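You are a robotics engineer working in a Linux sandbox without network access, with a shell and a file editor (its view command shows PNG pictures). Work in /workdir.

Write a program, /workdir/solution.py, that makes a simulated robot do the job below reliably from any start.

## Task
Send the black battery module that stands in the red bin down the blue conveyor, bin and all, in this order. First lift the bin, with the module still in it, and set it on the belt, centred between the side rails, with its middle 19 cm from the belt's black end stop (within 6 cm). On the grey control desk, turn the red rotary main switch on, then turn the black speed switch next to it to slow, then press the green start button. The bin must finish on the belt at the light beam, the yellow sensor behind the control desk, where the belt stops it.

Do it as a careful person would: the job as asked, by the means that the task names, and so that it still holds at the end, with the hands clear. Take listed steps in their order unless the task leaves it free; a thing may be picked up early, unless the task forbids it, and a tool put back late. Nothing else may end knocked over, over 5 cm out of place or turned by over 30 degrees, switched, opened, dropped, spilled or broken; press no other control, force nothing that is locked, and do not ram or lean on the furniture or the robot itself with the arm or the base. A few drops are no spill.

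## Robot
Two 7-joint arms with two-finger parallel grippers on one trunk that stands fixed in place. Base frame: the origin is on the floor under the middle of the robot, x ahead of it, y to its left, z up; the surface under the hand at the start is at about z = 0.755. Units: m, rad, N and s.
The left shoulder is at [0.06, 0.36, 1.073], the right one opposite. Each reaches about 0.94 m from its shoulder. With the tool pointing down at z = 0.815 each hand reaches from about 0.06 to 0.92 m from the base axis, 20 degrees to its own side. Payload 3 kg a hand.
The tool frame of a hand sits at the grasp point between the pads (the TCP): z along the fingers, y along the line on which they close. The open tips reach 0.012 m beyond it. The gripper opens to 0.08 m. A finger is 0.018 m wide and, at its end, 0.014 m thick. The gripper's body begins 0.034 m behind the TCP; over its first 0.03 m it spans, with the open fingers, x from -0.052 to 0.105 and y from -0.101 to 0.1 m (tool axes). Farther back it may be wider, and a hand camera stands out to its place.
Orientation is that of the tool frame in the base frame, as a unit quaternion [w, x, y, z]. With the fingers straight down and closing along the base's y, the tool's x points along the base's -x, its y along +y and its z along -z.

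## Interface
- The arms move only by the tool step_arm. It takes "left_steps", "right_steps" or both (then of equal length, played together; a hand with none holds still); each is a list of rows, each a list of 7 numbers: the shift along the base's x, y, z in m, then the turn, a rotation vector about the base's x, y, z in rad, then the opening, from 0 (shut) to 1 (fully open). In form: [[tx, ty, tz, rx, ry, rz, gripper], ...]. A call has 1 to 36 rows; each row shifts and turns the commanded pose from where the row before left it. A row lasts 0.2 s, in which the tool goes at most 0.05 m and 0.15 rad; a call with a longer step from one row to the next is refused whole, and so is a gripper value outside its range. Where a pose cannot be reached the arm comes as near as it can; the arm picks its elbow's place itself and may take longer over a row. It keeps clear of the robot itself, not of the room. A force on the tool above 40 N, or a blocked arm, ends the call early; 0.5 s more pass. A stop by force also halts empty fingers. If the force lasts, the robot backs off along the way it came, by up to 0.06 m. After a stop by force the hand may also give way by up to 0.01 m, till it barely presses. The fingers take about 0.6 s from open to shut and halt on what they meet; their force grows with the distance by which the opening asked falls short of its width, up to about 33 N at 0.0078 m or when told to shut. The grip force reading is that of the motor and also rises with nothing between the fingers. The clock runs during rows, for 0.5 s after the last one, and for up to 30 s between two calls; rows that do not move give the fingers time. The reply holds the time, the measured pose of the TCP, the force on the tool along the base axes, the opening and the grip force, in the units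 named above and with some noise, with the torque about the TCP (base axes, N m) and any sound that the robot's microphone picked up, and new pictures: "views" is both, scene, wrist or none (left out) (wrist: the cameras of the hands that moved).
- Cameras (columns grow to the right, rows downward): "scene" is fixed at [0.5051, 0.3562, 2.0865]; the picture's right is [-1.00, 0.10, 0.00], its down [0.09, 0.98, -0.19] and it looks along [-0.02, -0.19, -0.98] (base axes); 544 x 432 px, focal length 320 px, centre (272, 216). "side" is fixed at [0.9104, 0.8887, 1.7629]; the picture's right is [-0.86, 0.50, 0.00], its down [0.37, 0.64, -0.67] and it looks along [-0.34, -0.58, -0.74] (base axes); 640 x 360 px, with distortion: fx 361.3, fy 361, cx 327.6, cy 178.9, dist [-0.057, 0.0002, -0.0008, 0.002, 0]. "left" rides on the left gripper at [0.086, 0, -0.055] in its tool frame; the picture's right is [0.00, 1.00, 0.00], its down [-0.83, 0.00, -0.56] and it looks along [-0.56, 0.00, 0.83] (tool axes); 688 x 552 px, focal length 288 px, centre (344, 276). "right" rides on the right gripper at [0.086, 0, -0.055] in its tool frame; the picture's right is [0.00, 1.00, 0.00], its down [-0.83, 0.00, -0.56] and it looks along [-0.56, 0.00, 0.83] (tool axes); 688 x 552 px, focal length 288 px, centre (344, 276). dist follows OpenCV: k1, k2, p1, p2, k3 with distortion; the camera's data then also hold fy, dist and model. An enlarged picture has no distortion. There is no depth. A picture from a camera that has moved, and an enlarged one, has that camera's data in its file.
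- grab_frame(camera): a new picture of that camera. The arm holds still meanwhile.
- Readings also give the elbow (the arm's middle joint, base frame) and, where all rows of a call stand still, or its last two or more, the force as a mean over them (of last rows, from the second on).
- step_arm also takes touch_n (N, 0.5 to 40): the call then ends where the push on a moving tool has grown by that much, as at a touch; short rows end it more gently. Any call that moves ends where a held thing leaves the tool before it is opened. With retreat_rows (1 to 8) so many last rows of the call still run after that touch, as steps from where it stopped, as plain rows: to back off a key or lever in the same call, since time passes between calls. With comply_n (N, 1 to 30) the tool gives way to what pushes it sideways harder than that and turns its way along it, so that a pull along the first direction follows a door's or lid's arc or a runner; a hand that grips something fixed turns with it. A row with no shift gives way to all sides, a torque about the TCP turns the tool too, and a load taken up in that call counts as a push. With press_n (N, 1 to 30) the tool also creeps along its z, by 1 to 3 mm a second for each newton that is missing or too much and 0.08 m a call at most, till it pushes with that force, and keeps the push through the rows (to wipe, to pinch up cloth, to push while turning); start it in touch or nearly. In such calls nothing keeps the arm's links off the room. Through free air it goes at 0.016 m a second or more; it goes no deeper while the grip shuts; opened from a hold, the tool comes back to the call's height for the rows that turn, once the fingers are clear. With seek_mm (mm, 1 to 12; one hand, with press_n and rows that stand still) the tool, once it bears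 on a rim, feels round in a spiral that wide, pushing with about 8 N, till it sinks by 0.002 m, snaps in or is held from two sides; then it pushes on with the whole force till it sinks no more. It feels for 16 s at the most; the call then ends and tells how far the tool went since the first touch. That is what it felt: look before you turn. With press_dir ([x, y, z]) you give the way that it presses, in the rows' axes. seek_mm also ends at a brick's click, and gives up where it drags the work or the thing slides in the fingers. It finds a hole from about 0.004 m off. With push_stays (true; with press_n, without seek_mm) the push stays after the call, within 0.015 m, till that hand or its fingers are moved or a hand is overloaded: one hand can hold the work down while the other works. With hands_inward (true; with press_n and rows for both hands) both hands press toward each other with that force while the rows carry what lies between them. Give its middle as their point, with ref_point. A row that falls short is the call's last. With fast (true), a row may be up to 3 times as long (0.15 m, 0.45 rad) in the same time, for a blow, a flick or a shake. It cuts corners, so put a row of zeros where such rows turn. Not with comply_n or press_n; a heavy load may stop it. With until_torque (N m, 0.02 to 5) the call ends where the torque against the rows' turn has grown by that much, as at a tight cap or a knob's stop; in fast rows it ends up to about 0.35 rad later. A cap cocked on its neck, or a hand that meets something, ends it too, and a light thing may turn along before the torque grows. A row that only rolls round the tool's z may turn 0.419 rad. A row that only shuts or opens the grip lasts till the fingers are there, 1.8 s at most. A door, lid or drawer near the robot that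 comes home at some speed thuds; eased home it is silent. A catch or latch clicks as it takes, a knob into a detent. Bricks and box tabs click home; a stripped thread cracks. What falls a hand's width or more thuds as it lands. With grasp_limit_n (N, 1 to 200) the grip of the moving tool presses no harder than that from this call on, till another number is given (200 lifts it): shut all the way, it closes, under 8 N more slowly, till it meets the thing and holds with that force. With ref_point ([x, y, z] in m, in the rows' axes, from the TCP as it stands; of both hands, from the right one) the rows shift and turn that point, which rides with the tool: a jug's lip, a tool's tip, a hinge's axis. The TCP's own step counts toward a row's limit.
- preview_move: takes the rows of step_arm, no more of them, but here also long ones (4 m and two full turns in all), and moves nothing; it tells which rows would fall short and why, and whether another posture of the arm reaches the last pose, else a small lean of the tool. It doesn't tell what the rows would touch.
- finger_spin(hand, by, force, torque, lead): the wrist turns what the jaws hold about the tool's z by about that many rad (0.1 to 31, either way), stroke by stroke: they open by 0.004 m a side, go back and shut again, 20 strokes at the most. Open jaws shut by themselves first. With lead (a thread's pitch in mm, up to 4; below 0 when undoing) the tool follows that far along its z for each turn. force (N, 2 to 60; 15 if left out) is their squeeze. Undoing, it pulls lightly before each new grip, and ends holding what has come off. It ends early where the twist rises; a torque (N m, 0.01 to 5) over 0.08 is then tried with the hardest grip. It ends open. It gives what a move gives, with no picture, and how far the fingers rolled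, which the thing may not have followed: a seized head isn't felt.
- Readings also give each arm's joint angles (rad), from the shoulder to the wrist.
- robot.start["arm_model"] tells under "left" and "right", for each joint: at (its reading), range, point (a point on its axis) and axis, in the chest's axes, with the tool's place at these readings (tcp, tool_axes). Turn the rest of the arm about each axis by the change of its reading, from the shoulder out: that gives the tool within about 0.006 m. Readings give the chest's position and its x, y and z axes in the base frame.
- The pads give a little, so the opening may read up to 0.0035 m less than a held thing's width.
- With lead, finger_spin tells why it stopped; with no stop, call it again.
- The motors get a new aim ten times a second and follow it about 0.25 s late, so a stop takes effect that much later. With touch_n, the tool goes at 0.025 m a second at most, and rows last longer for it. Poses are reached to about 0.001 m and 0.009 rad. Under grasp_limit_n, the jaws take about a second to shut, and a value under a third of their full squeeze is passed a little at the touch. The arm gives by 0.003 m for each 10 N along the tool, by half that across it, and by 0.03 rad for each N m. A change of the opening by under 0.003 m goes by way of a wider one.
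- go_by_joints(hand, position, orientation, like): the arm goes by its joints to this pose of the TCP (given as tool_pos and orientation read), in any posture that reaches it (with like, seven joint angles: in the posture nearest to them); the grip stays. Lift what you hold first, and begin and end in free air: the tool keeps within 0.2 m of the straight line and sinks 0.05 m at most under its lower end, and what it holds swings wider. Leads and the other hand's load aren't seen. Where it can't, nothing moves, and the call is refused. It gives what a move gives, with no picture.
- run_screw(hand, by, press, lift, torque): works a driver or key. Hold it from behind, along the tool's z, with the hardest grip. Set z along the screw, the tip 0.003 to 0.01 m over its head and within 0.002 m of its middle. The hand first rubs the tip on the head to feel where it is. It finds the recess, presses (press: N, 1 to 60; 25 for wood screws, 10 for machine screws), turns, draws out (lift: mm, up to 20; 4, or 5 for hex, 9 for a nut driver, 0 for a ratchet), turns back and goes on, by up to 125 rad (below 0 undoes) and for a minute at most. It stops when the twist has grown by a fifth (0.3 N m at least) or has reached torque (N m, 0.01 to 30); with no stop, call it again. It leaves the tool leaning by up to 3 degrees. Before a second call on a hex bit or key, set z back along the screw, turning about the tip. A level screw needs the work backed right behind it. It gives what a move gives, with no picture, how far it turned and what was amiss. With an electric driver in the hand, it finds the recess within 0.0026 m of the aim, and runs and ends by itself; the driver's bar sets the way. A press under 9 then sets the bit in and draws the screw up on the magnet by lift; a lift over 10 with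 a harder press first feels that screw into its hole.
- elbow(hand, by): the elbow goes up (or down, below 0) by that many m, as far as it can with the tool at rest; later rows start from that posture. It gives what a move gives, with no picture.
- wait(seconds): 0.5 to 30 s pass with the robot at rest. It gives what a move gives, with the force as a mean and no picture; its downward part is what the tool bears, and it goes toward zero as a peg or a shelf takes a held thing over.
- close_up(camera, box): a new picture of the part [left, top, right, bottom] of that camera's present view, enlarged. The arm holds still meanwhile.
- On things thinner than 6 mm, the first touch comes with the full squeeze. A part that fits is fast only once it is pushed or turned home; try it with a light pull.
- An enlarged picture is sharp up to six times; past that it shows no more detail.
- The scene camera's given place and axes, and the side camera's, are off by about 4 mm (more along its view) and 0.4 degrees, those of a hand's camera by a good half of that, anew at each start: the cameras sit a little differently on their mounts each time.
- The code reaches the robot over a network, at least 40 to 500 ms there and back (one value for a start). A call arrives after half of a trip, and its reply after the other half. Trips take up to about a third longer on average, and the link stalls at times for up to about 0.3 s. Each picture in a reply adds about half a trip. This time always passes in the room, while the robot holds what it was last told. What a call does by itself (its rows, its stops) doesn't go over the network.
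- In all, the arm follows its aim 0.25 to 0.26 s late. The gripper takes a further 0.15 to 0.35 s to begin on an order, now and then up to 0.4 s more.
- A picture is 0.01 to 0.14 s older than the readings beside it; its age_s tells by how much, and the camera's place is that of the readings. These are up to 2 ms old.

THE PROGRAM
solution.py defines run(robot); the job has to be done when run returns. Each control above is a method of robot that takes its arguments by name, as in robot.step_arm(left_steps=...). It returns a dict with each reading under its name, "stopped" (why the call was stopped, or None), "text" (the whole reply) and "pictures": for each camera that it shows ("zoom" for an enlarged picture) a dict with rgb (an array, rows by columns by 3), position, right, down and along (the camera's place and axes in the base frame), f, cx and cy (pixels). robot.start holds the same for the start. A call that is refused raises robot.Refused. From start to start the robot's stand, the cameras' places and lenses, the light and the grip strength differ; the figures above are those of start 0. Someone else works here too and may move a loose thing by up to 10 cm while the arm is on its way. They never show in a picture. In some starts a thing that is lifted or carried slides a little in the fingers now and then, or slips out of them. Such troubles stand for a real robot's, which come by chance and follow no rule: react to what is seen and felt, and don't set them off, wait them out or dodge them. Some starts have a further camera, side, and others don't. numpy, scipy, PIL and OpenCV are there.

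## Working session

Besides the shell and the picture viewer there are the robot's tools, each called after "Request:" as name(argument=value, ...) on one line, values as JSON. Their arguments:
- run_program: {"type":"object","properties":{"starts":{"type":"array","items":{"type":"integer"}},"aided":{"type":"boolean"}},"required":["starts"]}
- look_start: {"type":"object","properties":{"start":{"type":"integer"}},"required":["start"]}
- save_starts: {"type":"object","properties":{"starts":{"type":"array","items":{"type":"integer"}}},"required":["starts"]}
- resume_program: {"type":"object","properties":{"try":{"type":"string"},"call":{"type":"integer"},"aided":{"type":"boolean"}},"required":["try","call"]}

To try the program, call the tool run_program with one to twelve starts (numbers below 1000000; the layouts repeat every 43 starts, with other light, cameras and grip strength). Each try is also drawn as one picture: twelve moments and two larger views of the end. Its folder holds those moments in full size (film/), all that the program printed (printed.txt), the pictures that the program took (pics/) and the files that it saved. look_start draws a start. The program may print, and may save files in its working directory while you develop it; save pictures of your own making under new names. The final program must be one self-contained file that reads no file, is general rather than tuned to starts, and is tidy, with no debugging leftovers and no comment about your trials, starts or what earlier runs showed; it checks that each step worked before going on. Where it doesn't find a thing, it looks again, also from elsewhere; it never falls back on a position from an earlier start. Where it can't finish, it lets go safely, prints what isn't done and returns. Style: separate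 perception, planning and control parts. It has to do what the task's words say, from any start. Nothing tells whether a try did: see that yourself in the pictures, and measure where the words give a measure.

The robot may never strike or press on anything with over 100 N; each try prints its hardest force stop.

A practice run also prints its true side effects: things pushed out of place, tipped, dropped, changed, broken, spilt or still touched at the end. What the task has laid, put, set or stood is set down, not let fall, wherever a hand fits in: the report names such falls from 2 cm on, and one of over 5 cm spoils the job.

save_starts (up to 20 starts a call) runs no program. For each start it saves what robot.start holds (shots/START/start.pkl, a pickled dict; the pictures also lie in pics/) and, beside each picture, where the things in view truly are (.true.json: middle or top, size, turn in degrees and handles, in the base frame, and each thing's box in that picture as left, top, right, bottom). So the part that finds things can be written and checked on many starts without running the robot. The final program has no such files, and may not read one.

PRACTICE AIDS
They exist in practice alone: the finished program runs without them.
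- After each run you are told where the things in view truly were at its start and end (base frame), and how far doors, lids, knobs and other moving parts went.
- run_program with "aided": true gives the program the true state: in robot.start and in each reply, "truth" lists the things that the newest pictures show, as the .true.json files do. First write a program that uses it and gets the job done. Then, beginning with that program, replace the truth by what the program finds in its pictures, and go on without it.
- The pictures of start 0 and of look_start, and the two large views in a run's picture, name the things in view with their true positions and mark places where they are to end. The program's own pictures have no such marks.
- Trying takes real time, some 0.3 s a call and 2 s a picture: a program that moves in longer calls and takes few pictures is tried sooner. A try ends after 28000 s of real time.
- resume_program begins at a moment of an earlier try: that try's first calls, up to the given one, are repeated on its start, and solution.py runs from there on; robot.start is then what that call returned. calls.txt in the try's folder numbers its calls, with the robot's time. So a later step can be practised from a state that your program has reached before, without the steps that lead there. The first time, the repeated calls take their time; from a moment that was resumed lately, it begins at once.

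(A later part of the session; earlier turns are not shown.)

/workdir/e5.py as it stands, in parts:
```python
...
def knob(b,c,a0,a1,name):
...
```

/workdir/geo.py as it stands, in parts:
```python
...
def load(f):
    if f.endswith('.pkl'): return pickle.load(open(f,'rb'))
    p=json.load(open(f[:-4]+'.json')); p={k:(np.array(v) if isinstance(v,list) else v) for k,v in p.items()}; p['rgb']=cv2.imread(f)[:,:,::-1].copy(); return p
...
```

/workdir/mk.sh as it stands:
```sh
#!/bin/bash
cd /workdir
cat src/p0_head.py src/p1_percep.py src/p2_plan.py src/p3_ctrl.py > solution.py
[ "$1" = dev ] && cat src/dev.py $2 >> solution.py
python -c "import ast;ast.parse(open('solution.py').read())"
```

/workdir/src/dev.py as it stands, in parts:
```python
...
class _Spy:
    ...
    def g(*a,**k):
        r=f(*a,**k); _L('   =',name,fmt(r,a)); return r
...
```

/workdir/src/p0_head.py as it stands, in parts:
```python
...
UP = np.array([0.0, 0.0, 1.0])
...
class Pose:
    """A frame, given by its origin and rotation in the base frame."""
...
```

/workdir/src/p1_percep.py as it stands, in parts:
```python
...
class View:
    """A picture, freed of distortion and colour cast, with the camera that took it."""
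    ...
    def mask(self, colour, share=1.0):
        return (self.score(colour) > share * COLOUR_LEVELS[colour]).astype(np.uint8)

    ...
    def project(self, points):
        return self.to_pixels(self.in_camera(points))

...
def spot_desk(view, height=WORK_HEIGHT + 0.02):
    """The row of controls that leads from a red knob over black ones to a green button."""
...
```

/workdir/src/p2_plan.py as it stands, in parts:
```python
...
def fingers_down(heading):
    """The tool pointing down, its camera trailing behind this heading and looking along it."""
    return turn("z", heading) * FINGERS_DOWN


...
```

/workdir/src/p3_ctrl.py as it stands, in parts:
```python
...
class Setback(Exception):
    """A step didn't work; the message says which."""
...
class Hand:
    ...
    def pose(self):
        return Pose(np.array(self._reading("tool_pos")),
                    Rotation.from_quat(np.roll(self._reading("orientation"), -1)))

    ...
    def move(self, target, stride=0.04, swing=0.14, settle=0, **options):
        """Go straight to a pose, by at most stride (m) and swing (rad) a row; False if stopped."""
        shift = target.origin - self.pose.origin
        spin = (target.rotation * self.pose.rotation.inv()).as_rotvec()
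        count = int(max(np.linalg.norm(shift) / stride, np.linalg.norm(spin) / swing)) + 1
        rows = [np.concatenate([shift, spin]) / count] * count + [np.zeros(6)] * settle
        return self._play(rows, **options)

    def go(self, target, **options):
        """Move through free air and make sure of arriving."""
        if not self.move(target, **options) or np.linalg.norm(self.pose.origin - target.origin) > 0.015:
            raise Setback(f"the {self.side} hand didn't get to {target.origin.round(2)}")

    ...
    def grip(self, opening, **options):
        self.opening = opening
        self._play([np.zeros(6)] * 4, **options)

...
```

```bash
cd /workdir; cat src/p3_ctrl.py; cat src/dev.py
```

```text
# ----------------------------------------------------------------------------------------------
# Control
# ----------------------------------------------------------------------------------------------

class Setback(Exception):
    """A step didn't work; the message says which."""


def attempt(times, step, *arguments):
    """Run a step again after a setback, this many times at most."""
    for left in reversed(range(times)):
        try:
            return step(*arguments)
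        except Setback as setback:
            if not left:
                raise
            print(f"Trying again: {setback}.")


class Hand:
    """One arm with its gripper and camera."""

    def __init__(self, robot, side):
        self.robot, self.side = robot, side
        self.reply = robot.start
        self.opening = min(1.0, self.gap / FULL_OPENING)
        self.home = self.pose
        self.camera = self.pose.to_local(robot.start["pictures"][side]["position"])

    def _reading(self, name):
        return self.reply[f"{self.side}_{name}"]

    @property
    def pose(self):
        return Pose(np.array(self._reading("tool_pos")),
                    Rotation.from_quat(np.roll(self._reading("orientation"), -1)))

    @property
    def gap(self):
        return self._reading("finger_gap")

    @property
    def load(self):
        """The weight that the hand bears; below zero it presses down."""
        return -self._reading("ft_force")[2]

    def _play(self, rows, **options):
        for first in range(0, len(rows), 36):
            steps = [[*map(float, row), self.opening] for row in rows[first:first + 36]]
            self.reply = self.robot.step_arm(**{f"{self.side}_steps": steps}, **options)
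            if self.reply["stopped"]:
                return False
        return True

    def move(self, target, stride=0.04, swing=0.14, settle=0, **options):
        """Go straight to a pose, by at most stride (m) and swing (rad) a row; False if stopped."""
        shift = target.origin - self.pose.origin
        spin = (target.rotation * self.pose.rotation.inv()).as_rotvec()
        count = int(max(np.linalg.norm(shift) / stride, np.linalg.norm(spin) / swing)) + 1
        rows = [np.concatenate([shift, spin]) / count] * count + [np.zeros(6)] * settle
        return self._play(rows, **options)

    def go(self, target, **options):
        """Move through free air and make sure of arriving."""
        if not self.move(target, **options) or np.linalg.norm(self.pose.origin - target.origin) > 0.015:
            raise Setback(f"the {self.side} hand didn't get to {target.origin.round(2)}")

    def rise_to(self, height):
        if self.pose.origin[2] < height - 0.005:
            self.move(self.pose.shifted((height - self.pose.origin[2]) * UP), stride=0.025)

    def travel(self, target, height=WORK_HEIGHT + 0.25):
        """Go to a pose by way of a height that clears what lies between."""
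        if np.linalg.norm((target.origin - self.pose.origin)[:2]) > 0.02:
            self.rise_to(height)
            if target.origin[2] < height - 0.005:
                self.go(target.shifted((height - target.origin[2]) * UP))
        self.go(target)

    def grip(self, opening, **options):
        self.opening = opening
        self._play([np.zeros(6)] * 4, **options)

    def rest(self, seconds=0.5):
        self.reply = self.robot.wait(seconds=seconds)

    def with_camera_at(self, place, rotation):
        return Pose(place - rotation.apply(self.camera), rotation)

    def look(self, past_fingers=False):
        """A view from the hand's camera, cut off at the fingertips or else at the palm."""
        picture = self.robot.grab_frame(camera=self.side)["pictures"][self.side]
        edge = (PALM_HALF_THICKNESS, 0, -PALM_DEPTH) if past_fingers else (0.009, 0, FINGER_TIP)
        seen = self.pose.to_base(edge) - picture["position"]
        row = picture["cy"] + picture["f"] * (seen @ picture["down"]) / (seen @ picture["along"])
        return View(picture, int(row) - 12)


def fixed_view(robot, camera):
    return View(robot.grab_frame(camera=camera)["pictures"][camera])


def search(hand, name, spot):
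    """Look for a thing with the fixed cameras, then with the hand's camera from several places."""
    for camera in ("scene", "side"):
        if camera in hand.robot.start["pictures"]:
            found = spot(fixed_view(hand.robot, camera))
            if found is not None:
                return found
    for place in search_places(hand.side):
        hand.travel(hand.with_camera_at(place, fingers_down(0)))
        for view in (hand.look(), fixed_view(hand.robot, "scene")):
            found = spot(view)
            if found is not None:
                return found
    raise Setback(f"the {name} wasn't found")


class Loader:
    """Sets the bin on the belt with the left hand."""

    def __init__(self, robot):
        self.hand = Hand(robot, "left")
        self.belt = None
        self.bin = None
        self.holding = False

    def load(self):
        if self.belt is None:
            attempt(3, self.find_belt)
        attempt(3, self.find_bin)
        attempt(8, self.place_bin)
        self.hand.travel(self.hand.home)

    def find_belt(self):
        if self.belt is not None:
            self.belt = None
            self.hand.travel(self.hand.with_camera_at(search_places("left")[0], fingers_down(0)))
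        self.belt = search(self.hand, "belt", spot_belt)
        views = []
        for height in (0.42, 0.27):
            place = self.belt.pose.to_base([0.0, -0.04, height])
            self.hand.travel(self.hand.with_camera_at(place, self.belt.pose.rotation * WEDGE))
            views.append(self.hand.look())
        belt = measure_belt(views, self.belt)
        if belt is None:
            raise Setback("the belt's end wasn't seen clearly")
        self.belt = belt

    def find_bin(self):
        """Look down into the bin, from where it was last known or else from where it is spotted."""
        rough = self.bin or search(self.hand, "bin", spot_bin)
        for _ in range(3):
            frame = facing_away(Pose(rough.origin, turn("z", rough.yaw)))
            place = frame.to_base([-0.03, 0.06, 0.36])
            self.hand.travel(self.hand.with_camera_at(place, frame.rotation * WEDGE))
            view = self.hand.look(past_fingers=True)
            self.bin = measure_bin(view, self.bin)
            if self.bin is not None and np.linalg.norm(self.bin.origin - rough.origin) < 0.05:
                return view
            rough = self.bin or spot_bin(view) or search(self.hand, "bin", spot_bin)
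        self.bin = None
        raise Setback("the bin wasn't seen clearly")

    def place_bin(self):
        try:
            if self.bin is None:
                self.find_bin()
            if not is_loaded(self.belt, self.bin):
                self.carry(self.grasp())
        finally:
            self.let_go()
            self.find_bin()
        if not is_loaded(self.belt, self.bin):
            raise Setback("the bin doesn't stand at the loading place")

    def approach(self):
        """Bring the open fingers above the bin's wall, following the bin if it is moved."""
        hand, module = self.hand, None
        view = hand.look(past_fingers=True)
        heights = [0.14, 0.065]
        for _ in range(8):
            seen = measure_bin(view, self.bin)
            if seen is None or np.linalg.norm(seen.origin - self.bin.origin) > 0.015:
                self.bin = seen or self.bin
                view, heights = self.find_bin(), [0.14, 0.065]
                continue
            self.bin = seen
            if heights:
                module = find_module(view, seen)
            if module is None:
                raise Setback("the module wasn't seen standing in the bin")
            grasp = plan_grasp(seen, module)
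            if not heights:
                return grasp
            hand.go(grasp.shifted(heights.pop(0) * UP), stride=0.03)
            view = hand.look(past_fingers=True)
        raise Setback("the bin didn't stay in place")

    def grasp(self):
        """Wedge the near wall between the fingers; returns the bin's pose in the tool frame."""
        hand = self.hand
        hand.grip(WEDGE_OPENING)
        grasp = self.approach()
        hand.go(grasp.shifted(0.06 * UP), stride=0.02)
        hand.move(grasp.shifted(-0.012 * UP), stride=0.005, touch_n=4)
        if abs(hand.pose.origin[2] - grasp.origin[2]) > 0.01:
            raise Setback("the palm didn't come to rest on the bin's rim")
        hand.grip(0.0)
        if not 0.005 < hand.gap < 0.022:
            raise Setback("the fingers didn't close on the bin's wall")
        self.holding = True
        return hand.pose.inverse() * self.bin

    def watch_hold(self, held):
        """The bin's present pose in the tool frame, by the hand's camera."""
        hand = self.hand
        if hand.gap < 0.004:
            self.holding = False
            raise Setback("the bin slipped out of the fingers")
        seen, agreement = fit_bin([hand.look(past_fingers=True)], hand.pose * held,
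                                  (0.01, 0.01, 0.02, 0.15, 0.15, 0.1), WIDE_SEARCH)
        if agreement < 0.35:
            return held
        self.bin = seen
        return hand.pose.inverse() * seen

    def bring_bin(self, waypoint, held):
        """Move the held bin to a pose; returns its pose in the tool frame afterwards."""
        if not self.hand.move(waypoint * held.inverse(), stride=0.015, swing=0.04):
            raise Setback("the carry was stopped")
        return self.watch_hold(held)

    def carry(self, held):
        """Lift the bin and take it to the loading place, keeping it level as it settles.

        If the hold is failing while the way back is the shorter, the bin is taken back.
        """
        hand = self.hand
        route = plan_carry(self.belt, self.bin)
        rise = route[0].origin[2] - self.bin.origin[2]
        first = self.watch_hold(held)
        hand.move(hand.pose.shifted(rise * UP), stride=0.004)
        held = self.watch_hold(first)
        for index, waypoint in enumerate(route):
            if index < len(route) / 3 and hold_is_failing(first, held):
                for earlier in reversed(route[:index - 1] if index else []):
                    held = self.bring_bin(earlier, held)
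                raise Setback("the bin slid in the fingers")
            held = self.bring_bin(waypoint, held)

    def let_go(self):
        """Lower the bin, if it is held, until its weight is off the hand; open and draw back."""
        hand = self.hand
        if self.holding:
            floor = hand.pose.origin[2] - 0.07
            hand.move(hand.pose.shifted(-0.06 * UP), stride=0.004, touch_n=8)
            hand.rest()
            while hand.load > 0.5 and hand.gap > 0.004 and hand.pose.origin[2] > floor:
                if not hand.move(hand.pose.shifted(-0.002 * UP), settle=3):
                    break
            self.holding = False
        hand.grip(WEDGE_OPENING)
        hand.rise_to(WORK_HEIGHT + 0.25)


class Operator:
    """Works the control desk with the right hand."""

    # Bearings of the pointers, counted from straight ahead, as the desk's labels give them.
    MAIN_ON, SPEED_SLOW = -45.0, 45.0
    HOVER = 0.075

    def __init__(self, robot):
        self.hand = Hand(robot, "right")
        self.desk = None

    def find_desk(self):
        """Find the controls and, by looking from two places, their heights."""
        hand = self.hand
        rough = search(hand, "control desk", spot_desk)
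        sightings = []
        for aside in (0.06, -0.06):
            place = rough.middle + turn("z", rough.ahead).apply([-0.04, aside, 0.28])
            hand.travel(hand.with_camera_at(place, fingers_down(rough.ahead)))
            view = hand.look()
            sightings.append((view, spot_desk(view)))
        self.desk = measure_desk(sightings)
        if self.desk is None:
            raise Setback("the controls weren't seen clearly")

    def hover(self, control, heading):
        """Go to the place straight above a control."""
        target = Pose(control + self.HOVER * UP, fingers_down(heading))
        self.hand.travel(target, target.origin[2])

    def inspect(self, control, heading, read):
        """Read a control with the camera straight above it."""
        hand = self.hand
        target = hand.with_camera_at(control + (self.HOVER - hand.camera[2]) * UP, fingers_down(heading))
        hand.travel(target, target.origin[2])
        reading = read(hand.look(), control)
        if reading is None:
            raise Setback("a control wasn't recognised from above")
        return reading

    def turn_switch(self, name, wanted):
        hand, ahead = self.hand, self.desk.ahead
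        knob = getattr(self.desk, name)
        (first, _), (second, pointer) = (self.inspect(knob, ahead + by, read_knob)
                                         for by in (wanted, -wanted))
        knob = centre_of_turn(first, second, -2 * wanted)
        missing = wrapped(ahead + wanted - pointer)
        if abs(missing) < 12:
            return
        heading = ahead + wrapped(2 * (pointer - ahead)) / 2
        hand.grip(0.3)
        self.hover(knob, heading)
        try:
            hand.go(Pose(knob + 0.025 * UP, fingers_down(heading)), stride=0.02)
            hand.move(Pose(knob - 0.02 * UP, fingers_down(heading)), stride=0.005, touch_n=4)
            if hand.pose.origin[2] > knob[2] + 0.003:
                raise Setback(f"the fingers didn't get down beside the {name.replace('_', ' ')}")
            grasp = np.append(knob[:2], hand.pose.origin[2] + 0.004)
            hand.move(Pose(grasp, fingers_down(heading)))
            hand.grip(0.0, grasp_limit_n=15)
            if not 0.005 < hand.gap < 0.015:
                raise Setback(f"the fingers didn't close on the {name.replace('_', ' ')}")
            hand.move(Pose(grasp, fingers_down(heading + missing)), swing=0.1, settle=2)
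        finally:
            hand.grip(0.3)
            hand.rise_to(knob[2] + self.HOVER)
        _, pointer = self.inspect(knob, ahead + wanted, read_knob)
        if abs(wrapped(ahead + wanted - pointer)) > 12:
            raise Setback(f"the {name.replace('_', ' ')} isn't in its position")

    def press_start(self, force):
        hand, ahead = self.hand, self.desk.ahead
        first, second = (self.inspect(self.desk.start_button, ahead + by, read_button) for by in (45, -45))
        button = centre_of_turn(first, second, -90)
        hand.grip(0.0)
        self.hover(button, ahead)
        hand.go(Pose(button + 0.03 * UP, fingers_down(ahead)), stride=0.02)
        hand.move(Pose(button - 0.004 * UP, fingers_down(ahead)), stride=0.002, touch_n=force)
        hand.rise_to(button[2] + self.HOVER)

    def overlook_belt(self):
        """Draw back to a place from which the camera sees the belt behind the desk."""
        hand, facing = self.hand, turn("z", self.desk.ahead)
        place = self.desk.middle + facing.apply([-0.05, 0.0, 0.42])
        hand.travel(hand.with_camera_at(place, facing * turn("y", -20) * FINGERS_DOWN))

    def clear_away(self):
        self.hand.grip(max(self.hand.opening, 0.3))
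        self.hand.rise_to(WORK_HEIGHT + 0.25)


class Job:
    """The steps of the task in their order."""

    def __init__(self, robot):
        self.robot = robot
        self.loader, self.operator = Loader(robot), Operator(robot)
        self.steps = [("set the bin on the belt", self.loader.load),
                      ("turn the main switch on", self.switch_on),
                      ("turn the speed switch to slow", self.select_slow),
                      ("send the bin to the light beam", self.send)]

    def switch_on(self):
        attempt(3, self.operator.find_desk)
        seen = spot_bin(fixed_view(self.robot, "scene"))
        if seen is None or np.linalg.norm(seen.origin - self.loader.bin.origin) > 0.04:
            self.loader.load()
        attempt(3, self.operator.turn_switch, "main_switch", Operator.MAIN_ON)

    def select_slow(self):
        attempt(3, self.operator.turn_switch, "speed_switch", Operator.SPEED_SLOW)

    def send(self):
        belt, operator = self.loader.belt, self.operator
        operator.overlook_belt()
        beam = search(operator.hand, "light beam", lambda view: spot_sensor(view, belt, operator.desk.middle))
        for force in (8, 12, 16):
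            attempt(3, operator.press_start, force)
            operator.overlook_belt()
            travelled = self.wait_for_bin()
            if travelled < -LOADING_DISTANCE - 0.08:
                break
        else:
            raise Setback("the belt didn't start")
        if abs(travelled - BIN_RIM[1] - beam) > 0.08:
            raise Setback("the bin didn't stop at the light beam")

    def wait_for_bin(self):
        """Watch the bin until it stands still; returns its place along the belt."""
        hand, last = self.operator.hand, np.inf
        for _ in range(20):
            hand.rest(3.0)
            seen = measure_bin(hand.look()) or search(hand, "bin", spot_bin)
            place = self.loader.belt.pose.to_local(seen.origin)[1]
            if abs(place - last) < 0.015:
                return place
            last = place
        raise Setback("the bin didn't come to rest")

    def give_up(self):
        for release in (self.loader.let_go, self.operator.clear_away):
            try:
                release()
            except self.robot.Refused as refusal:
                print(f"A hand couldn't be drawn back: {refusal}")


def run(robot):
    job = Job(robot)
    for index, (_, step) in enumerate(job.steps):
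        try:
            step()
        except (Setback, robot.Refused) as problem:
            job.give_up()
            print(f"Stopped: {problem}. Not done: {'; '.join(name for name, _ in job.steps[index:])}.")
            return
    print("Done: the bin stands on the belt at the light beam.")


# DEV LOGGING
_log=open('log.txt','w')
def _L(*a): _log.write(' '.join(str(x) for x in a)+'\n'); _log.flush()
_print=print
def print(*a): _L('##',*a); _print(*a)
_T={}
class _Spy:
    def __init__(s,r): s._r=r; s.start=r.start; s.Refused=r.Refused; s.n=0
    def __getattr__(s,name):
        fn=getattr(s._r,name)
        def call(**k):
            r=fn(**k); s.n+=1
            t=r.get('truth')
            if t:
                t=t.get('things',t) if isinstance(t,dict) else t
                _T.clear(); _T.update({x['name']:x for x in t})
            if name=='grab_frame': _L(s.n,'pic',k['camera']); return r
            h='right' if 'right_steps' in k else 'left'
            heard=[l for l in r['text'].split('\n') if l.startswith('heard')]
            _L(s.n,name[:4],h[0],'t',r['clock'],'p',r[h+'_tool_pos'],'F',r[h+'_ft_force'],'M',r[h+'_moment'],'gap',r[h+'_finger_gap'],r[h+'_grip_force'],{a:b for a,b in k.items() if 'steps' not in a} or '',(r['stopped'] or '')[:100],*heard)
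            return r
        return call
def _fmt(p): return None if p is None else '%s rot %s'%(p.origin.round(4).tolist(),np.degrees(p.rotation.as_rotvec()).round(1).tolist())
def _tb():
    b=_T.get('reject bin'); m=_T.get('battery module')
    return (b and 'TRUE c %s yaw %s tilt %s foot %s'%(b['centre'],b['yaw'],b['tilt'],b['foot_top_z'][0]) or '')+(m and ' mod %s'%m['centre'] or '')
def _wrap(name,fmt,obj=None):
    f=globals()[name] if obj is None else getattr(obj,name)
    def g(*a,**k):
        r=f(*a,**k); _L('   =',name,fmt(r,a)); return r
    if obj is None: globals()[name]=g
    else: setattr(obj,name,g)
def _c(p): return p and 'c %s rot %s foot %.3f'%(p.to_base([0,0,.06]).round(4).tolist(),np.degrees(p.rotation.as_rotvec()).round(1).tolist(),p.to_base(BIN_FACES[0])[:,2].min())
_wrap('measure_bin',lambda r,a:'%s %s'%(_c(r),_tb()))
_wrap('find_module',lambda r,a:r if r is None else r.round(4))
_wrap('measure_belt',lambda r,a:r and '%s hw %.4f'%(_fmt(r.pose),r.half_width))
_wrap('measure_desk',lambda r,a:r and [x.round(4).tolist() for x in (r.main_switch,r.speed_switch,r.start_button)])
_wrap('read_knob',lambda r,a:r and (r[0].round(4).tolist(),r[1]))
_wrap('centre_of_turn',lambda r,a:r.round(4))
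_wrap('spot_sensor',lambda r,a:r)
_wrap('plan_grasp',lambda r,a:r.origin.round(4))
_wrap('watch_hold',lambda r,a:'%s grip-in-bin %s %s'%(_c(a[0].hand.pose*r),r.inverse().origin.round(4).tolist(),_tb()),Loader)
_run=run
def run(robot): _run(_Spy(robot))
```

```bash
cd /workdir; ls runs | tail -8; ls runs/015_start5; grep -n "" runs/015_start5/log.txt | sed -n '/measure_desk/,$p' | cut -c1-230
```

```text
011_start0
011_start5
012_start5
013_start0
013_start5
014_start5
015_start3
015_start5
calls.txt
film
film.png
log.txt
pics
printed.txt
solution.py
94:   = measure_desk [[0.5059, -0.4867, 0.7818], [0.5089, -0.4192, 0.781], [0.5104, -0.209, 0.7593]]
95:66 pic scene
96:67 step r t 98.5 p [0.5654, -0.5491, 0.8555] F [0.6, -0.7, 1.1] M [-0.02, 0.02, 0.02] gap 0.0799 0.0  
97:68 pic right
98:   = read_knob ([0.5079, -0.4927, 0.7818], 44.0)
99:69 step r t 102.6 p [0.5677, -0.4263, 0.8576] F [-0.6, -0.6, -0.3] M [0.0, -0.01, -0.04] gap 0.0799 0.0  
100:70 pic right
101:   = read_knob ([0.5079, -0.4867, 0.7818], 45.0)
102:   = centre_of_turn [ 0.5049 -0.4897  0.7818]
103:71 step r t 105.9 p [0.5677, -0.4263, 0.8574] F [0.2, 0.5, -0.9] M [0.03, -0.01, -0.01] gap 0.0237 0.0  
104:72 step r t 107.4 p [0.5049, -0.4914, 0.8563] F [0.7, -0.7, -0.1] M [-0.02, 0.01, 0.02] gap 0.0237 0.1  
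105:73 step r t 108.9 p [0.5053, -0.4872, 0.8072] F [0.0, 0.0, 0.3] M [0.01, 0.01, 0.0] gap 0.0237 0.1  
106:74 step r t 111.5 p [0.5049, -0.4885, 0.7764] F [-0.6, 0.3, 2.1] M [0.0, -0.02, 0.03] gap 0.0241 0.1 {'touch_n': 4} stopped in row 9 (right hand): the force on the tool passed its limit at 40 N (the readings are from
107:75 step r t 112.6 p [0.5055, -0.4898, 0.7804] F [0.5, 0.7, 0.1] M [0.03, 0.01, -0.03] gap 0.0239 0.1  
108:76 step r t 115.3 p [0.5053, -0.4896, 0.7804] F [-0.7, -1.1, 0.9] M [0.1, -0.1, -0.01] gap 0.01 12.2 {'grasp_limit_n': 15} 
109:77 step r t 119.8 p [0.5052, -0.4903, 0.7804] F [2.8, -2.3, -0.2] M [0.05, 0.12, 0.21] gap 0.0101 13.8   heard: click
110:78 step r t 121.7 p [0.5054, -0.4904, 0.7802] F [0.6, 0.0, -0.4] M [0.01, 0.02, 0.0] gap 0.0239 0.1  
111:79 step r t 123.4 p [0.5059, -0.4906, 0.8566] F [-0.6, 0.4, 0.3] M [-0.03, 0.01, 0.0] gap 0.0239 0.0  
112:80 step r t 124.9 p [0.5651, -0.5516, 0.8584] F [1.0, 0.3, 0.0] M [-0.02, -0.02, 0.0] gap 0.0239 0.0  
113:81 pic right
114:   = read_knob ([0.5084, -0.4927, 0.7818], -46.0)
115:82 step r t 129.0 p [0.5672, -0.3576, 0.8552] F [0.1, 0.6, -0.8] M [-0.01, -0.01, 0.03] gap 0.0239 0.2  
116:83 pic right
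117:   = read_knob ([0.5079, -0.4167, 0.781], -46.0)
118:84 step r t 133.2 p [0.5695, -0.4804, 0.8556] F [-0.2, 0.2, -0.1] M [0.02, -0.02, 0.0] gap 0.0239 0.0  
119:85 pic right
120:   = read_knob ([0.5084, -0.4227, 0.781], -46.0)
121:   = centre_of_turn [ 0.5051 -0.42    0.781 ]
122:86 step r t 135.8 p [0.5694, -0.4805, 0.8557] F [-0.6, -0.7, -0.1] M [0.0, 0.02, 0.02] gap 0.0239 0.1  
123:87 step r t 137.5 p [0.5052, -0.4191, 0.8558] F [-0.2, -0.8, 0.3] M [0.03, -0.02, 0.0] gap 0.0239 0.1  
124:88 step r t 139.0 p [0.505, -0.4209, 0.8056] F [-0.1, -0.3, -0.7] M [0.01, -0.03, -0.04] gap 0.0239 0.1  
125:89 step r t 141.4 p [0.5054, -0.4207, 0.7765] F [-0.6, -0.6, 0.8] M [-0.02, 0.02, -0.01] gap 0.024 0.1 {'touch_n': 4} stopped in row 8 (right hand): the force on the tool passed its limit at 40 N (the readings are from
126:90 step r t 142.5 p [0.5049, -0.4197, 0.781] F [-0.8, -0.6, 0.3] M [0.0, 0.02, -0.02] gap 0.0239 0.1  
127:91 step r t 145.4 p [0.5046, -0.4198, 0.781] F [-0.6, -0.7, -0.7] M [0.04, 0.0, 0.27] gap 0.0098 13.3 {'grasp_limit_n': 15} 
128:92 step r t 149.9 p [0.5049, -0.4203, 0.7809] F [-1.6, 0.0, 3.0] M [-0.01, 0.05, 0.03] gap 0.0097 12.1   heard: click
129:93 step r t 152.0 p [0.5048, -0.4201, 0.7798] F [0.2, 0.6, 0.1] M [0.01, 0.02, -0.03] gap 0.0241 0.0  
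130:94 step r t 153.7 p [0.5046, -0.4203, 0.8567] F [0.7, 0.5, -1.3] M [0.02, -0.01, -0.01] gap 0.0241 0.0  
131:95 step r t 155.2 p [0.5671, -0.3596, 0.855] F [0.1, 0.2, 0.6] M [0.01, -0.03, 0.06] gap 0.0241 0.0  
132:96 pic right
133:   = read_knob ([0.5081, -0.4165, 0.781], 45.0)
134:97 step r t 158.5 p [0.5576, -0.3479, 1.1707] F [0.5, 0.0, 0.7] M [0.03, 0.01, 0.0] gap 0.0241 0.0  
135:98 pic scene
136:   = spot_sensor -0.8828547527079731
137:99 step r t 162.1 p [0.572, -0.1492, 0.8328] F [-0.7, -0.2, 0.7] M [-0.01, -0.04, 0.01] gap 0.0241 0.1  
138:100 pic right
139:101 step r t 165.9 p [0.5697, -0.2711, 0.8344] F [0.2, 0.6, -0.6] M [-0.06, -0.03, 0.03] gap 0.0241 0.1  
140:102 pic right
141:   = centre_of_turn [ 0.5046 -0.2101  0.7593]
142:103 step r t 170.2 p [0.5697, -0.2709, 0.8343] F [-0.1, 0.4, 0.5] M [0.03, 0.01, 0.02] gap 0.0 16.4  
143:104 step r t 172.3 p [0.5037, -0.2108, 0.8343] F [0.2, 0.1, -0.2] M [-0.04, -0.01, 0.0] gap 0.0 16.2  
144:105 step r t 173.8 p [0.5051, -0.2103, 0.7894] F [-1.4, 1.1, -0.6] M [0.03, -0.01, -0.01] gap 0.0 16.6  
145:106 step r t 176.4 p [0.5046, -0.2097, 0.7792] F [-1.4, -0.9, 3.0] M [-0.01, -0.01, -0.03] gap 0.0 16.3 {'touch_n': 8} stopped in row 9 (right hand): the force on the tool changed by as much as was asked; the commanded  heard:
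146:107 step r t 177.9 p [0.505, -0.2098, 0.8325] F [0.8, 0.5, -0.3] M [0.02, 0.01, 0.02] gap 0.0 16.2  
147:108 step r t 180.2 p [0.5044, -0.2087, 1.0063] F [-0.4, -0.5, 0.2] M [0.0, 0.04, 0.03] gap 0.0 16.5  
148:109 step r t 182.4 p [0.5566, -0.3506, 1.1669] F [0.4, 0.6, -0.6] M [0.02, -0.02, -0.02] gap 0.0 16.9  
149:110 wait l t 186.2 p [0.5144, 0.0127, 1.04] F [-0.1, -0.1, 0.0] M [0.0, 0.02, 0.04] gap 0.0482 0.0 {'seconds': 3.0} 
150:111 pic right
151:   = measure_bin c [0.842, -0.3089, 0.8205] rot [-0.0, 0.0, -0.3] foot 0.761 TRUE c [0.834, -0.308, 0.82] yaw 0.0 tilt 0 foot 0.76 mod [0.834, -0.238, 0.844]
152:112 wait l t 190.8 p [0.5144, 0.0127, 1.04] F [0.1, -0.3, 0.2] M [0.01, 0.01, -0.04] gap 0.0482 0.1 {'seconds': 3.0} 
153:113 pic right
154:   = measure_bin c [0.842, -0.3089, 0.8205] rot [-0.0, 0.0, -0.3] foot 0.761 TRUE c [0.834, -0.308, 0.82] yaw 0.0 tilt 0 foot 0.76 mod [0.834, -0.238, 0.844]
155:## Done: the bin stands on the belt at the light beam.
```

```bash
cd /workdir; grep -n "measure_desk" runs/015*/log.txt; sed -n 86,94p runs/015_start5/log.txt | cut -c1-200; ls runs/015_start5/pics | head -60; cat geo.py; sed -n 1,40p t1.py
```

```text
runs/015_start3/log.txt:94:   = measure_desk [[0.4982, -0.538, 0.781], [0.5015, -0.4685, 0.784], [0.5032, -0.2574, 0.7649]]
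runs/015_start5/log.txt:94:   = measure_desk [[0.5059, -0.4867, 0.7818], [0.5089, -0.4192, 0.781], [0.5104, -0.209, 0.7593]]
59 pic left
   = measure_bin c [0.831, 0.2394, 0.8323] rot [0.0, 0.0, -0.1] foot 0.772 TRUE c [0.834, 0.24, 0.82] yaw 0.0 tilt 0 foot 0.76 mod [0.834, 0.31, 0.844]
60 step l t 90.3 p [0.5146, 0.0132, 1.0401] F [0.2, -0.6, -0.1] M [0.0, 0.02, -0.02] gap 0.0482 0.1  
61 pic scene
62 step r t 92.8 p [0.5528, -0.2842, 1.0004] F [-0.6, 0.0, 0.0] M [-0.01, -0.03, 0.01] gap 0.0799 0.0  
63 pic right
64 step r t 95.2 p [0.5515, -0.4064, 1.0006] F [0.8, -1.2, 0.8] M [-0.06, 0.0, -0.01] gap 0.0799 0.1  
65 pic right
   = measure_desk [[0.5059, -0.4867, 0.7818], [0.5089, -0.4192, 0.781], [0.5104, -0.209, 0.7593]]
000_left.json
000_left.png
000_right.json
000_right.png
000_scene.json
000_scene.png
000_side.json
000_side.png
001_scene.json
001_scene.png
003_left.json
003_left.png
006_left.json
006_left.png
007_scene.json
007_scene.png
010_left.json
010_left.png
013_left.json
013_left.png
016_left.json
016_left.png
018_left.json
018_left.png
023_left.json
023_left.png
026_left.json
026_left.png
028_left.json
028_left.png
031_left.json
031_left.png
033_left.json
033_left.png
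035_left.json
035_left.png
038_left.json
038_left.png
040_left.json
040_left.png
043_left.json
043_left.png
046_left.json
046_left.png
048_left.json
048_left.png
050_left.json
050_left.png
053_left.json
053_left.png
055_left.json
055_left.png
057_left.json
057_left.png
060_left.json
060_left.png
062_left.json
062_left.png
072_left.json
072_left.png
import numpy as np,pickle,cv2,json
def load(f):
    if f.endswith('.pkl'): return pickle.load(open(f,'rb'))
    p=json.load(open(f[:-4]+'.json')); p={k:(np.array(v) if isinstance(v,list) else v) for k,v in p.items()}; p['rgb']=cv2.imread(f)[:,:,::-1].copy(); return p
def ray(p,u,v): 
    d=np.array(p['along'])+np.array(p['right'])*(u-p['cx'])/p['f']+np.array(p['down'])*(v-p['cy'])/p['f']; return d/np.linalg.norm(d)
def proj(p,X):
    d=np.array(X,float)-p['position']; z=d@p['along']
    return np.stack([p['cx']+p['f']*(d@p['right'])/z,p['cy']+p['f']*(d@p['down'])/z],-1)
def tri(*obs):
    A=np.zeros((3,3));b=np.zeros(3)
    for p,u,v in obs:
        d=ray(p,u,v);M=np.eye(3)-np.outer(d,d);A+=M;b+=M@p['position']
    X=np.linalg.solve(A,b)
    return X.round(4),[np.round(proj(p,X)-[u,v],1).tolist() for p,u,v in obs]
def onz(p,u,v,z):
    d=ray(p,u,v); return (p['position']+d*(z-p['position'][2])/d[2]).round(4)
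def crop(p,box,k=4):
    x0,y0,x1,y1=box
    im=cv2.resize(p['rgb'][y0:y1,x0:x1,::-1],None,fx=k,fy=k,interpolation=cv2.INTER_CUBIC)
    im=(255*(im/255.)**0.7).astype(np.uint8)
    for x in range((x0+19)//20*20,x1,20):
        cv2.line(im,((x-x0)*k,0),((x-x0)*k,8),(0,255,255),1); cv2.putText(im,str(x),((x-x0)*k-10,20),0,0.4,(0,255,255),1)
        for y in range((y0+19)//20*20,y1,20): cv2.circle(im,((x-x0)*k,(y-y0)*k),1,(0,255,255),-1)
    for y in range((y0+19)//20*20,y1,20):
        cv2.putText(im,str(y),(0,(y-y0)*k+4),0,0.4,(0,255,255),1)
    return im
exec(open('src/p0_head.py').read()+open('src/p1_percep.py').read())
import geo,time
def overlay(v,pose):
    im=np.clip(v.rgb[:,:,::-1],0,255).astype(np.uint8).copy()
    P=pose.to_base(BIN_EDGES[0]); idx,px,n=outline(v,[pose.to_base(f) for f in BIN_FACES],P,pose.rotation.apply(BIN_EDGES[1]))
    o=colour_border(v,'red',px,n,10)
    for p,d,nn in zip(px,o,n):
        c=(0,255,0) if abs(d)<2 else (0,255,255) if d==d else (255,0,255)
        cv2.circle(im,tuple(np.round(p).astype(int)),1,c,-1)
        if d==d: cv2.line(im,tuple(np.round(p).astype(int)),tuple(np.round(p+d*nn).astype(int)),c,1)
    return im
if __name__=='__main__':
    ims=[]
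    for f,y in [(f'runs/004_start0/v{i}.pkl',0.6) for i in (1,2,3,5)]+[('runs/013_start0/pics/003_left.png',0.6),('runs/013_start5/pics/003_left.png',0.65)]:
        v=View(geo.load(f)); T=Pose(np.array([0.58,y,0.771]),Rotation.identity())
        t=time.time(); p,a=fit_bin([v],T.nudged(np.array([0.02,-0.015,0.01,0,0,0.08])),[.05,.05,.03,.05,.05,.3],WIDE_SEARCH)
        print(f,(p.origin-T.origin).round(4),np.degrees(p.rotation.as_rotvec()).round(1),round(a,2),round(time.time()-t,2))
        ims.append(overlay(v,T))
    cv2.imwrite('pics/g.png',np.vstack([np.hstack(ims[:2]),np.hstack(ims[2:4])]))
```

```bash
cd /workdir; ls runs/015_start5/pics | sed -n '61,100p' | grep png; cat > t5.py <<'E'
exec(open('src/p0_head.py').read()+open('src/p1_percep.py').read())
import geo,glob,sys
d=sys.argv[1]
fs=sorted(glob.glob(d+'/pics/*_right.png'))[1:3]
ims=[]
for f in fs:
    v=View(geo.load(f),400); k=spot_desk(v)
    im=np.clip(v.rgb[:,:,::-1],0,255).astype(np.uint8).copy()
    for n in ('main_switch','speed_switch','start_button'):
        p=v.project(getattr(k,n)); x,y=np.round(p).astype(int)
        c=cv2.resize(im[y-30:y+30,x-30:x+30],None,fx=5,fy=5,interpolation=cv2.INTER_CUBIC)
        cv2.circle(c,tuple(np.round((p-[x-30,y-30]+.5)*5).astype(int)),2,(255,255,0),-1)
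        m=cv2.resize(v.mask('green' if n=='start_button' else 'red')[y-30:y+30,x-30:x+30],None,fx=5,fy=5,interpolation=cv2.INTER_NEAREST)
        cs,_=cv2.findContours(m,cv2.RETR_LIST,cv2.CHAIN_APPROX_NONE); cv2.drawContours(c,cs,-1,(0,255,255),1)
        ims.append(c)
cv2.imwrite('pics/g.png',np.vstack([np.hstack(ims[:3]),np.hstack(ims[3:])]))
E
python t5.py runs/015_start5
```

```text
075_scene.png
077_right.png
079_right.png
080_scene.png
082_right.png
085_right.png
099_right.png
102_right.png
104_right.png
118_right.png
120_scene.png
122_right.png
124_right.png
135_right.png
138_right.png
```

View /workdir/pics/g.png

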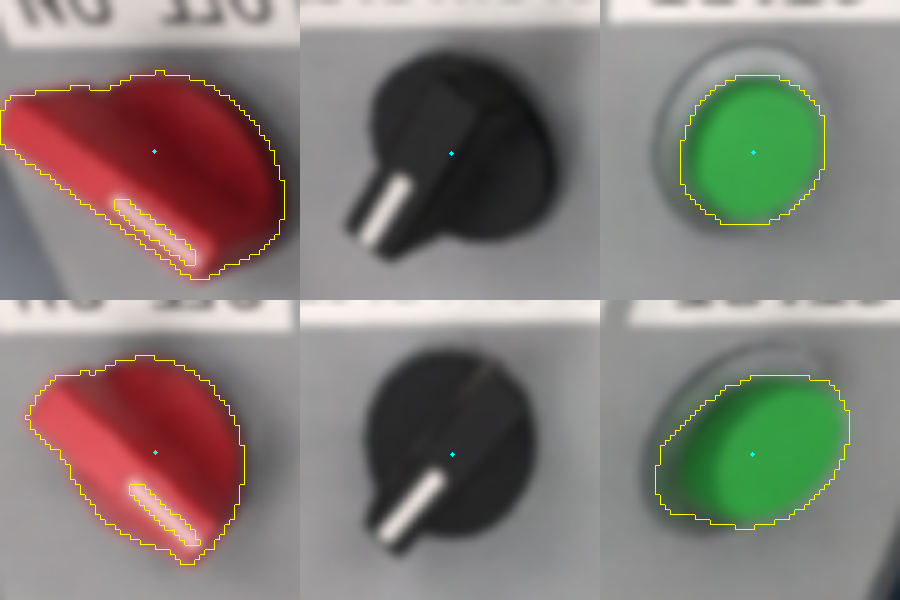

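```bash
cd /workdir; python - <<'E'
s=open('src/p3_ctrl.py').read()
old=s[s.index("            hand.go(Pose(knob + 0.025 * UP"):s.index("            hand.grip(0.0, grasp_limit_n=15)")]
new='''            hand.go(Pose(knob + 0.022 * UP, fingers_down(heading)), stride=0.02)
            grasp = knob - 0.002 * UP
            if not hand.move(Pose(grasp, fingers_down(heading)), stride=0.0015, touch_n=4):
                if hand.pose.origin[2] > knob[2] + 0.007:
                    raise Setback(f"the fingers didn't get down beside the {name.replace('_', ' ')}")
                grasp[2] = hand.pose.origin[2] + 0.004
                hand.move(Pose(grasp, fingers_down(heading)))
'''
s=s.replace(old,new)
s=s.replace("hand.go(Pose(button + 0.03 * UP","hand.go(Pose(button + 0.04 * UP").replace("Pose(button - 0.004 * UP","Pose(button - 0.008 * UP")
open('src/p3_ctrl.py','w').write(s)
E
./mk.sh dev; cat hold.py
```

```text
import sys,re
for f in sys.argv[1:]:
    print(f); line=''
    for l in open(f):
        m=re.search(r'watch_hold c \[(.*?)\] rot \[(.*?)\] foot (\S+) grip-in-bin \[(.*?)\](?: TRUE c \[(.*?)\] yaw (\S+) tilt (\S+) foot (\S+))?',l)
        if m:
            g=[float(x) for x in m[4].split(',')]; r=[float(x) for x in m[2].split(',')]
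            line+=' %d/%d/%s'%(round(g[2]*1000),round((r[0]**2+r[1]**2)**.5),(m[8] or m[3])[2:].ljust(3,'0'))
        elif l.startswith('##'): print('  ',line,l.strip()[:90]); line=''
```

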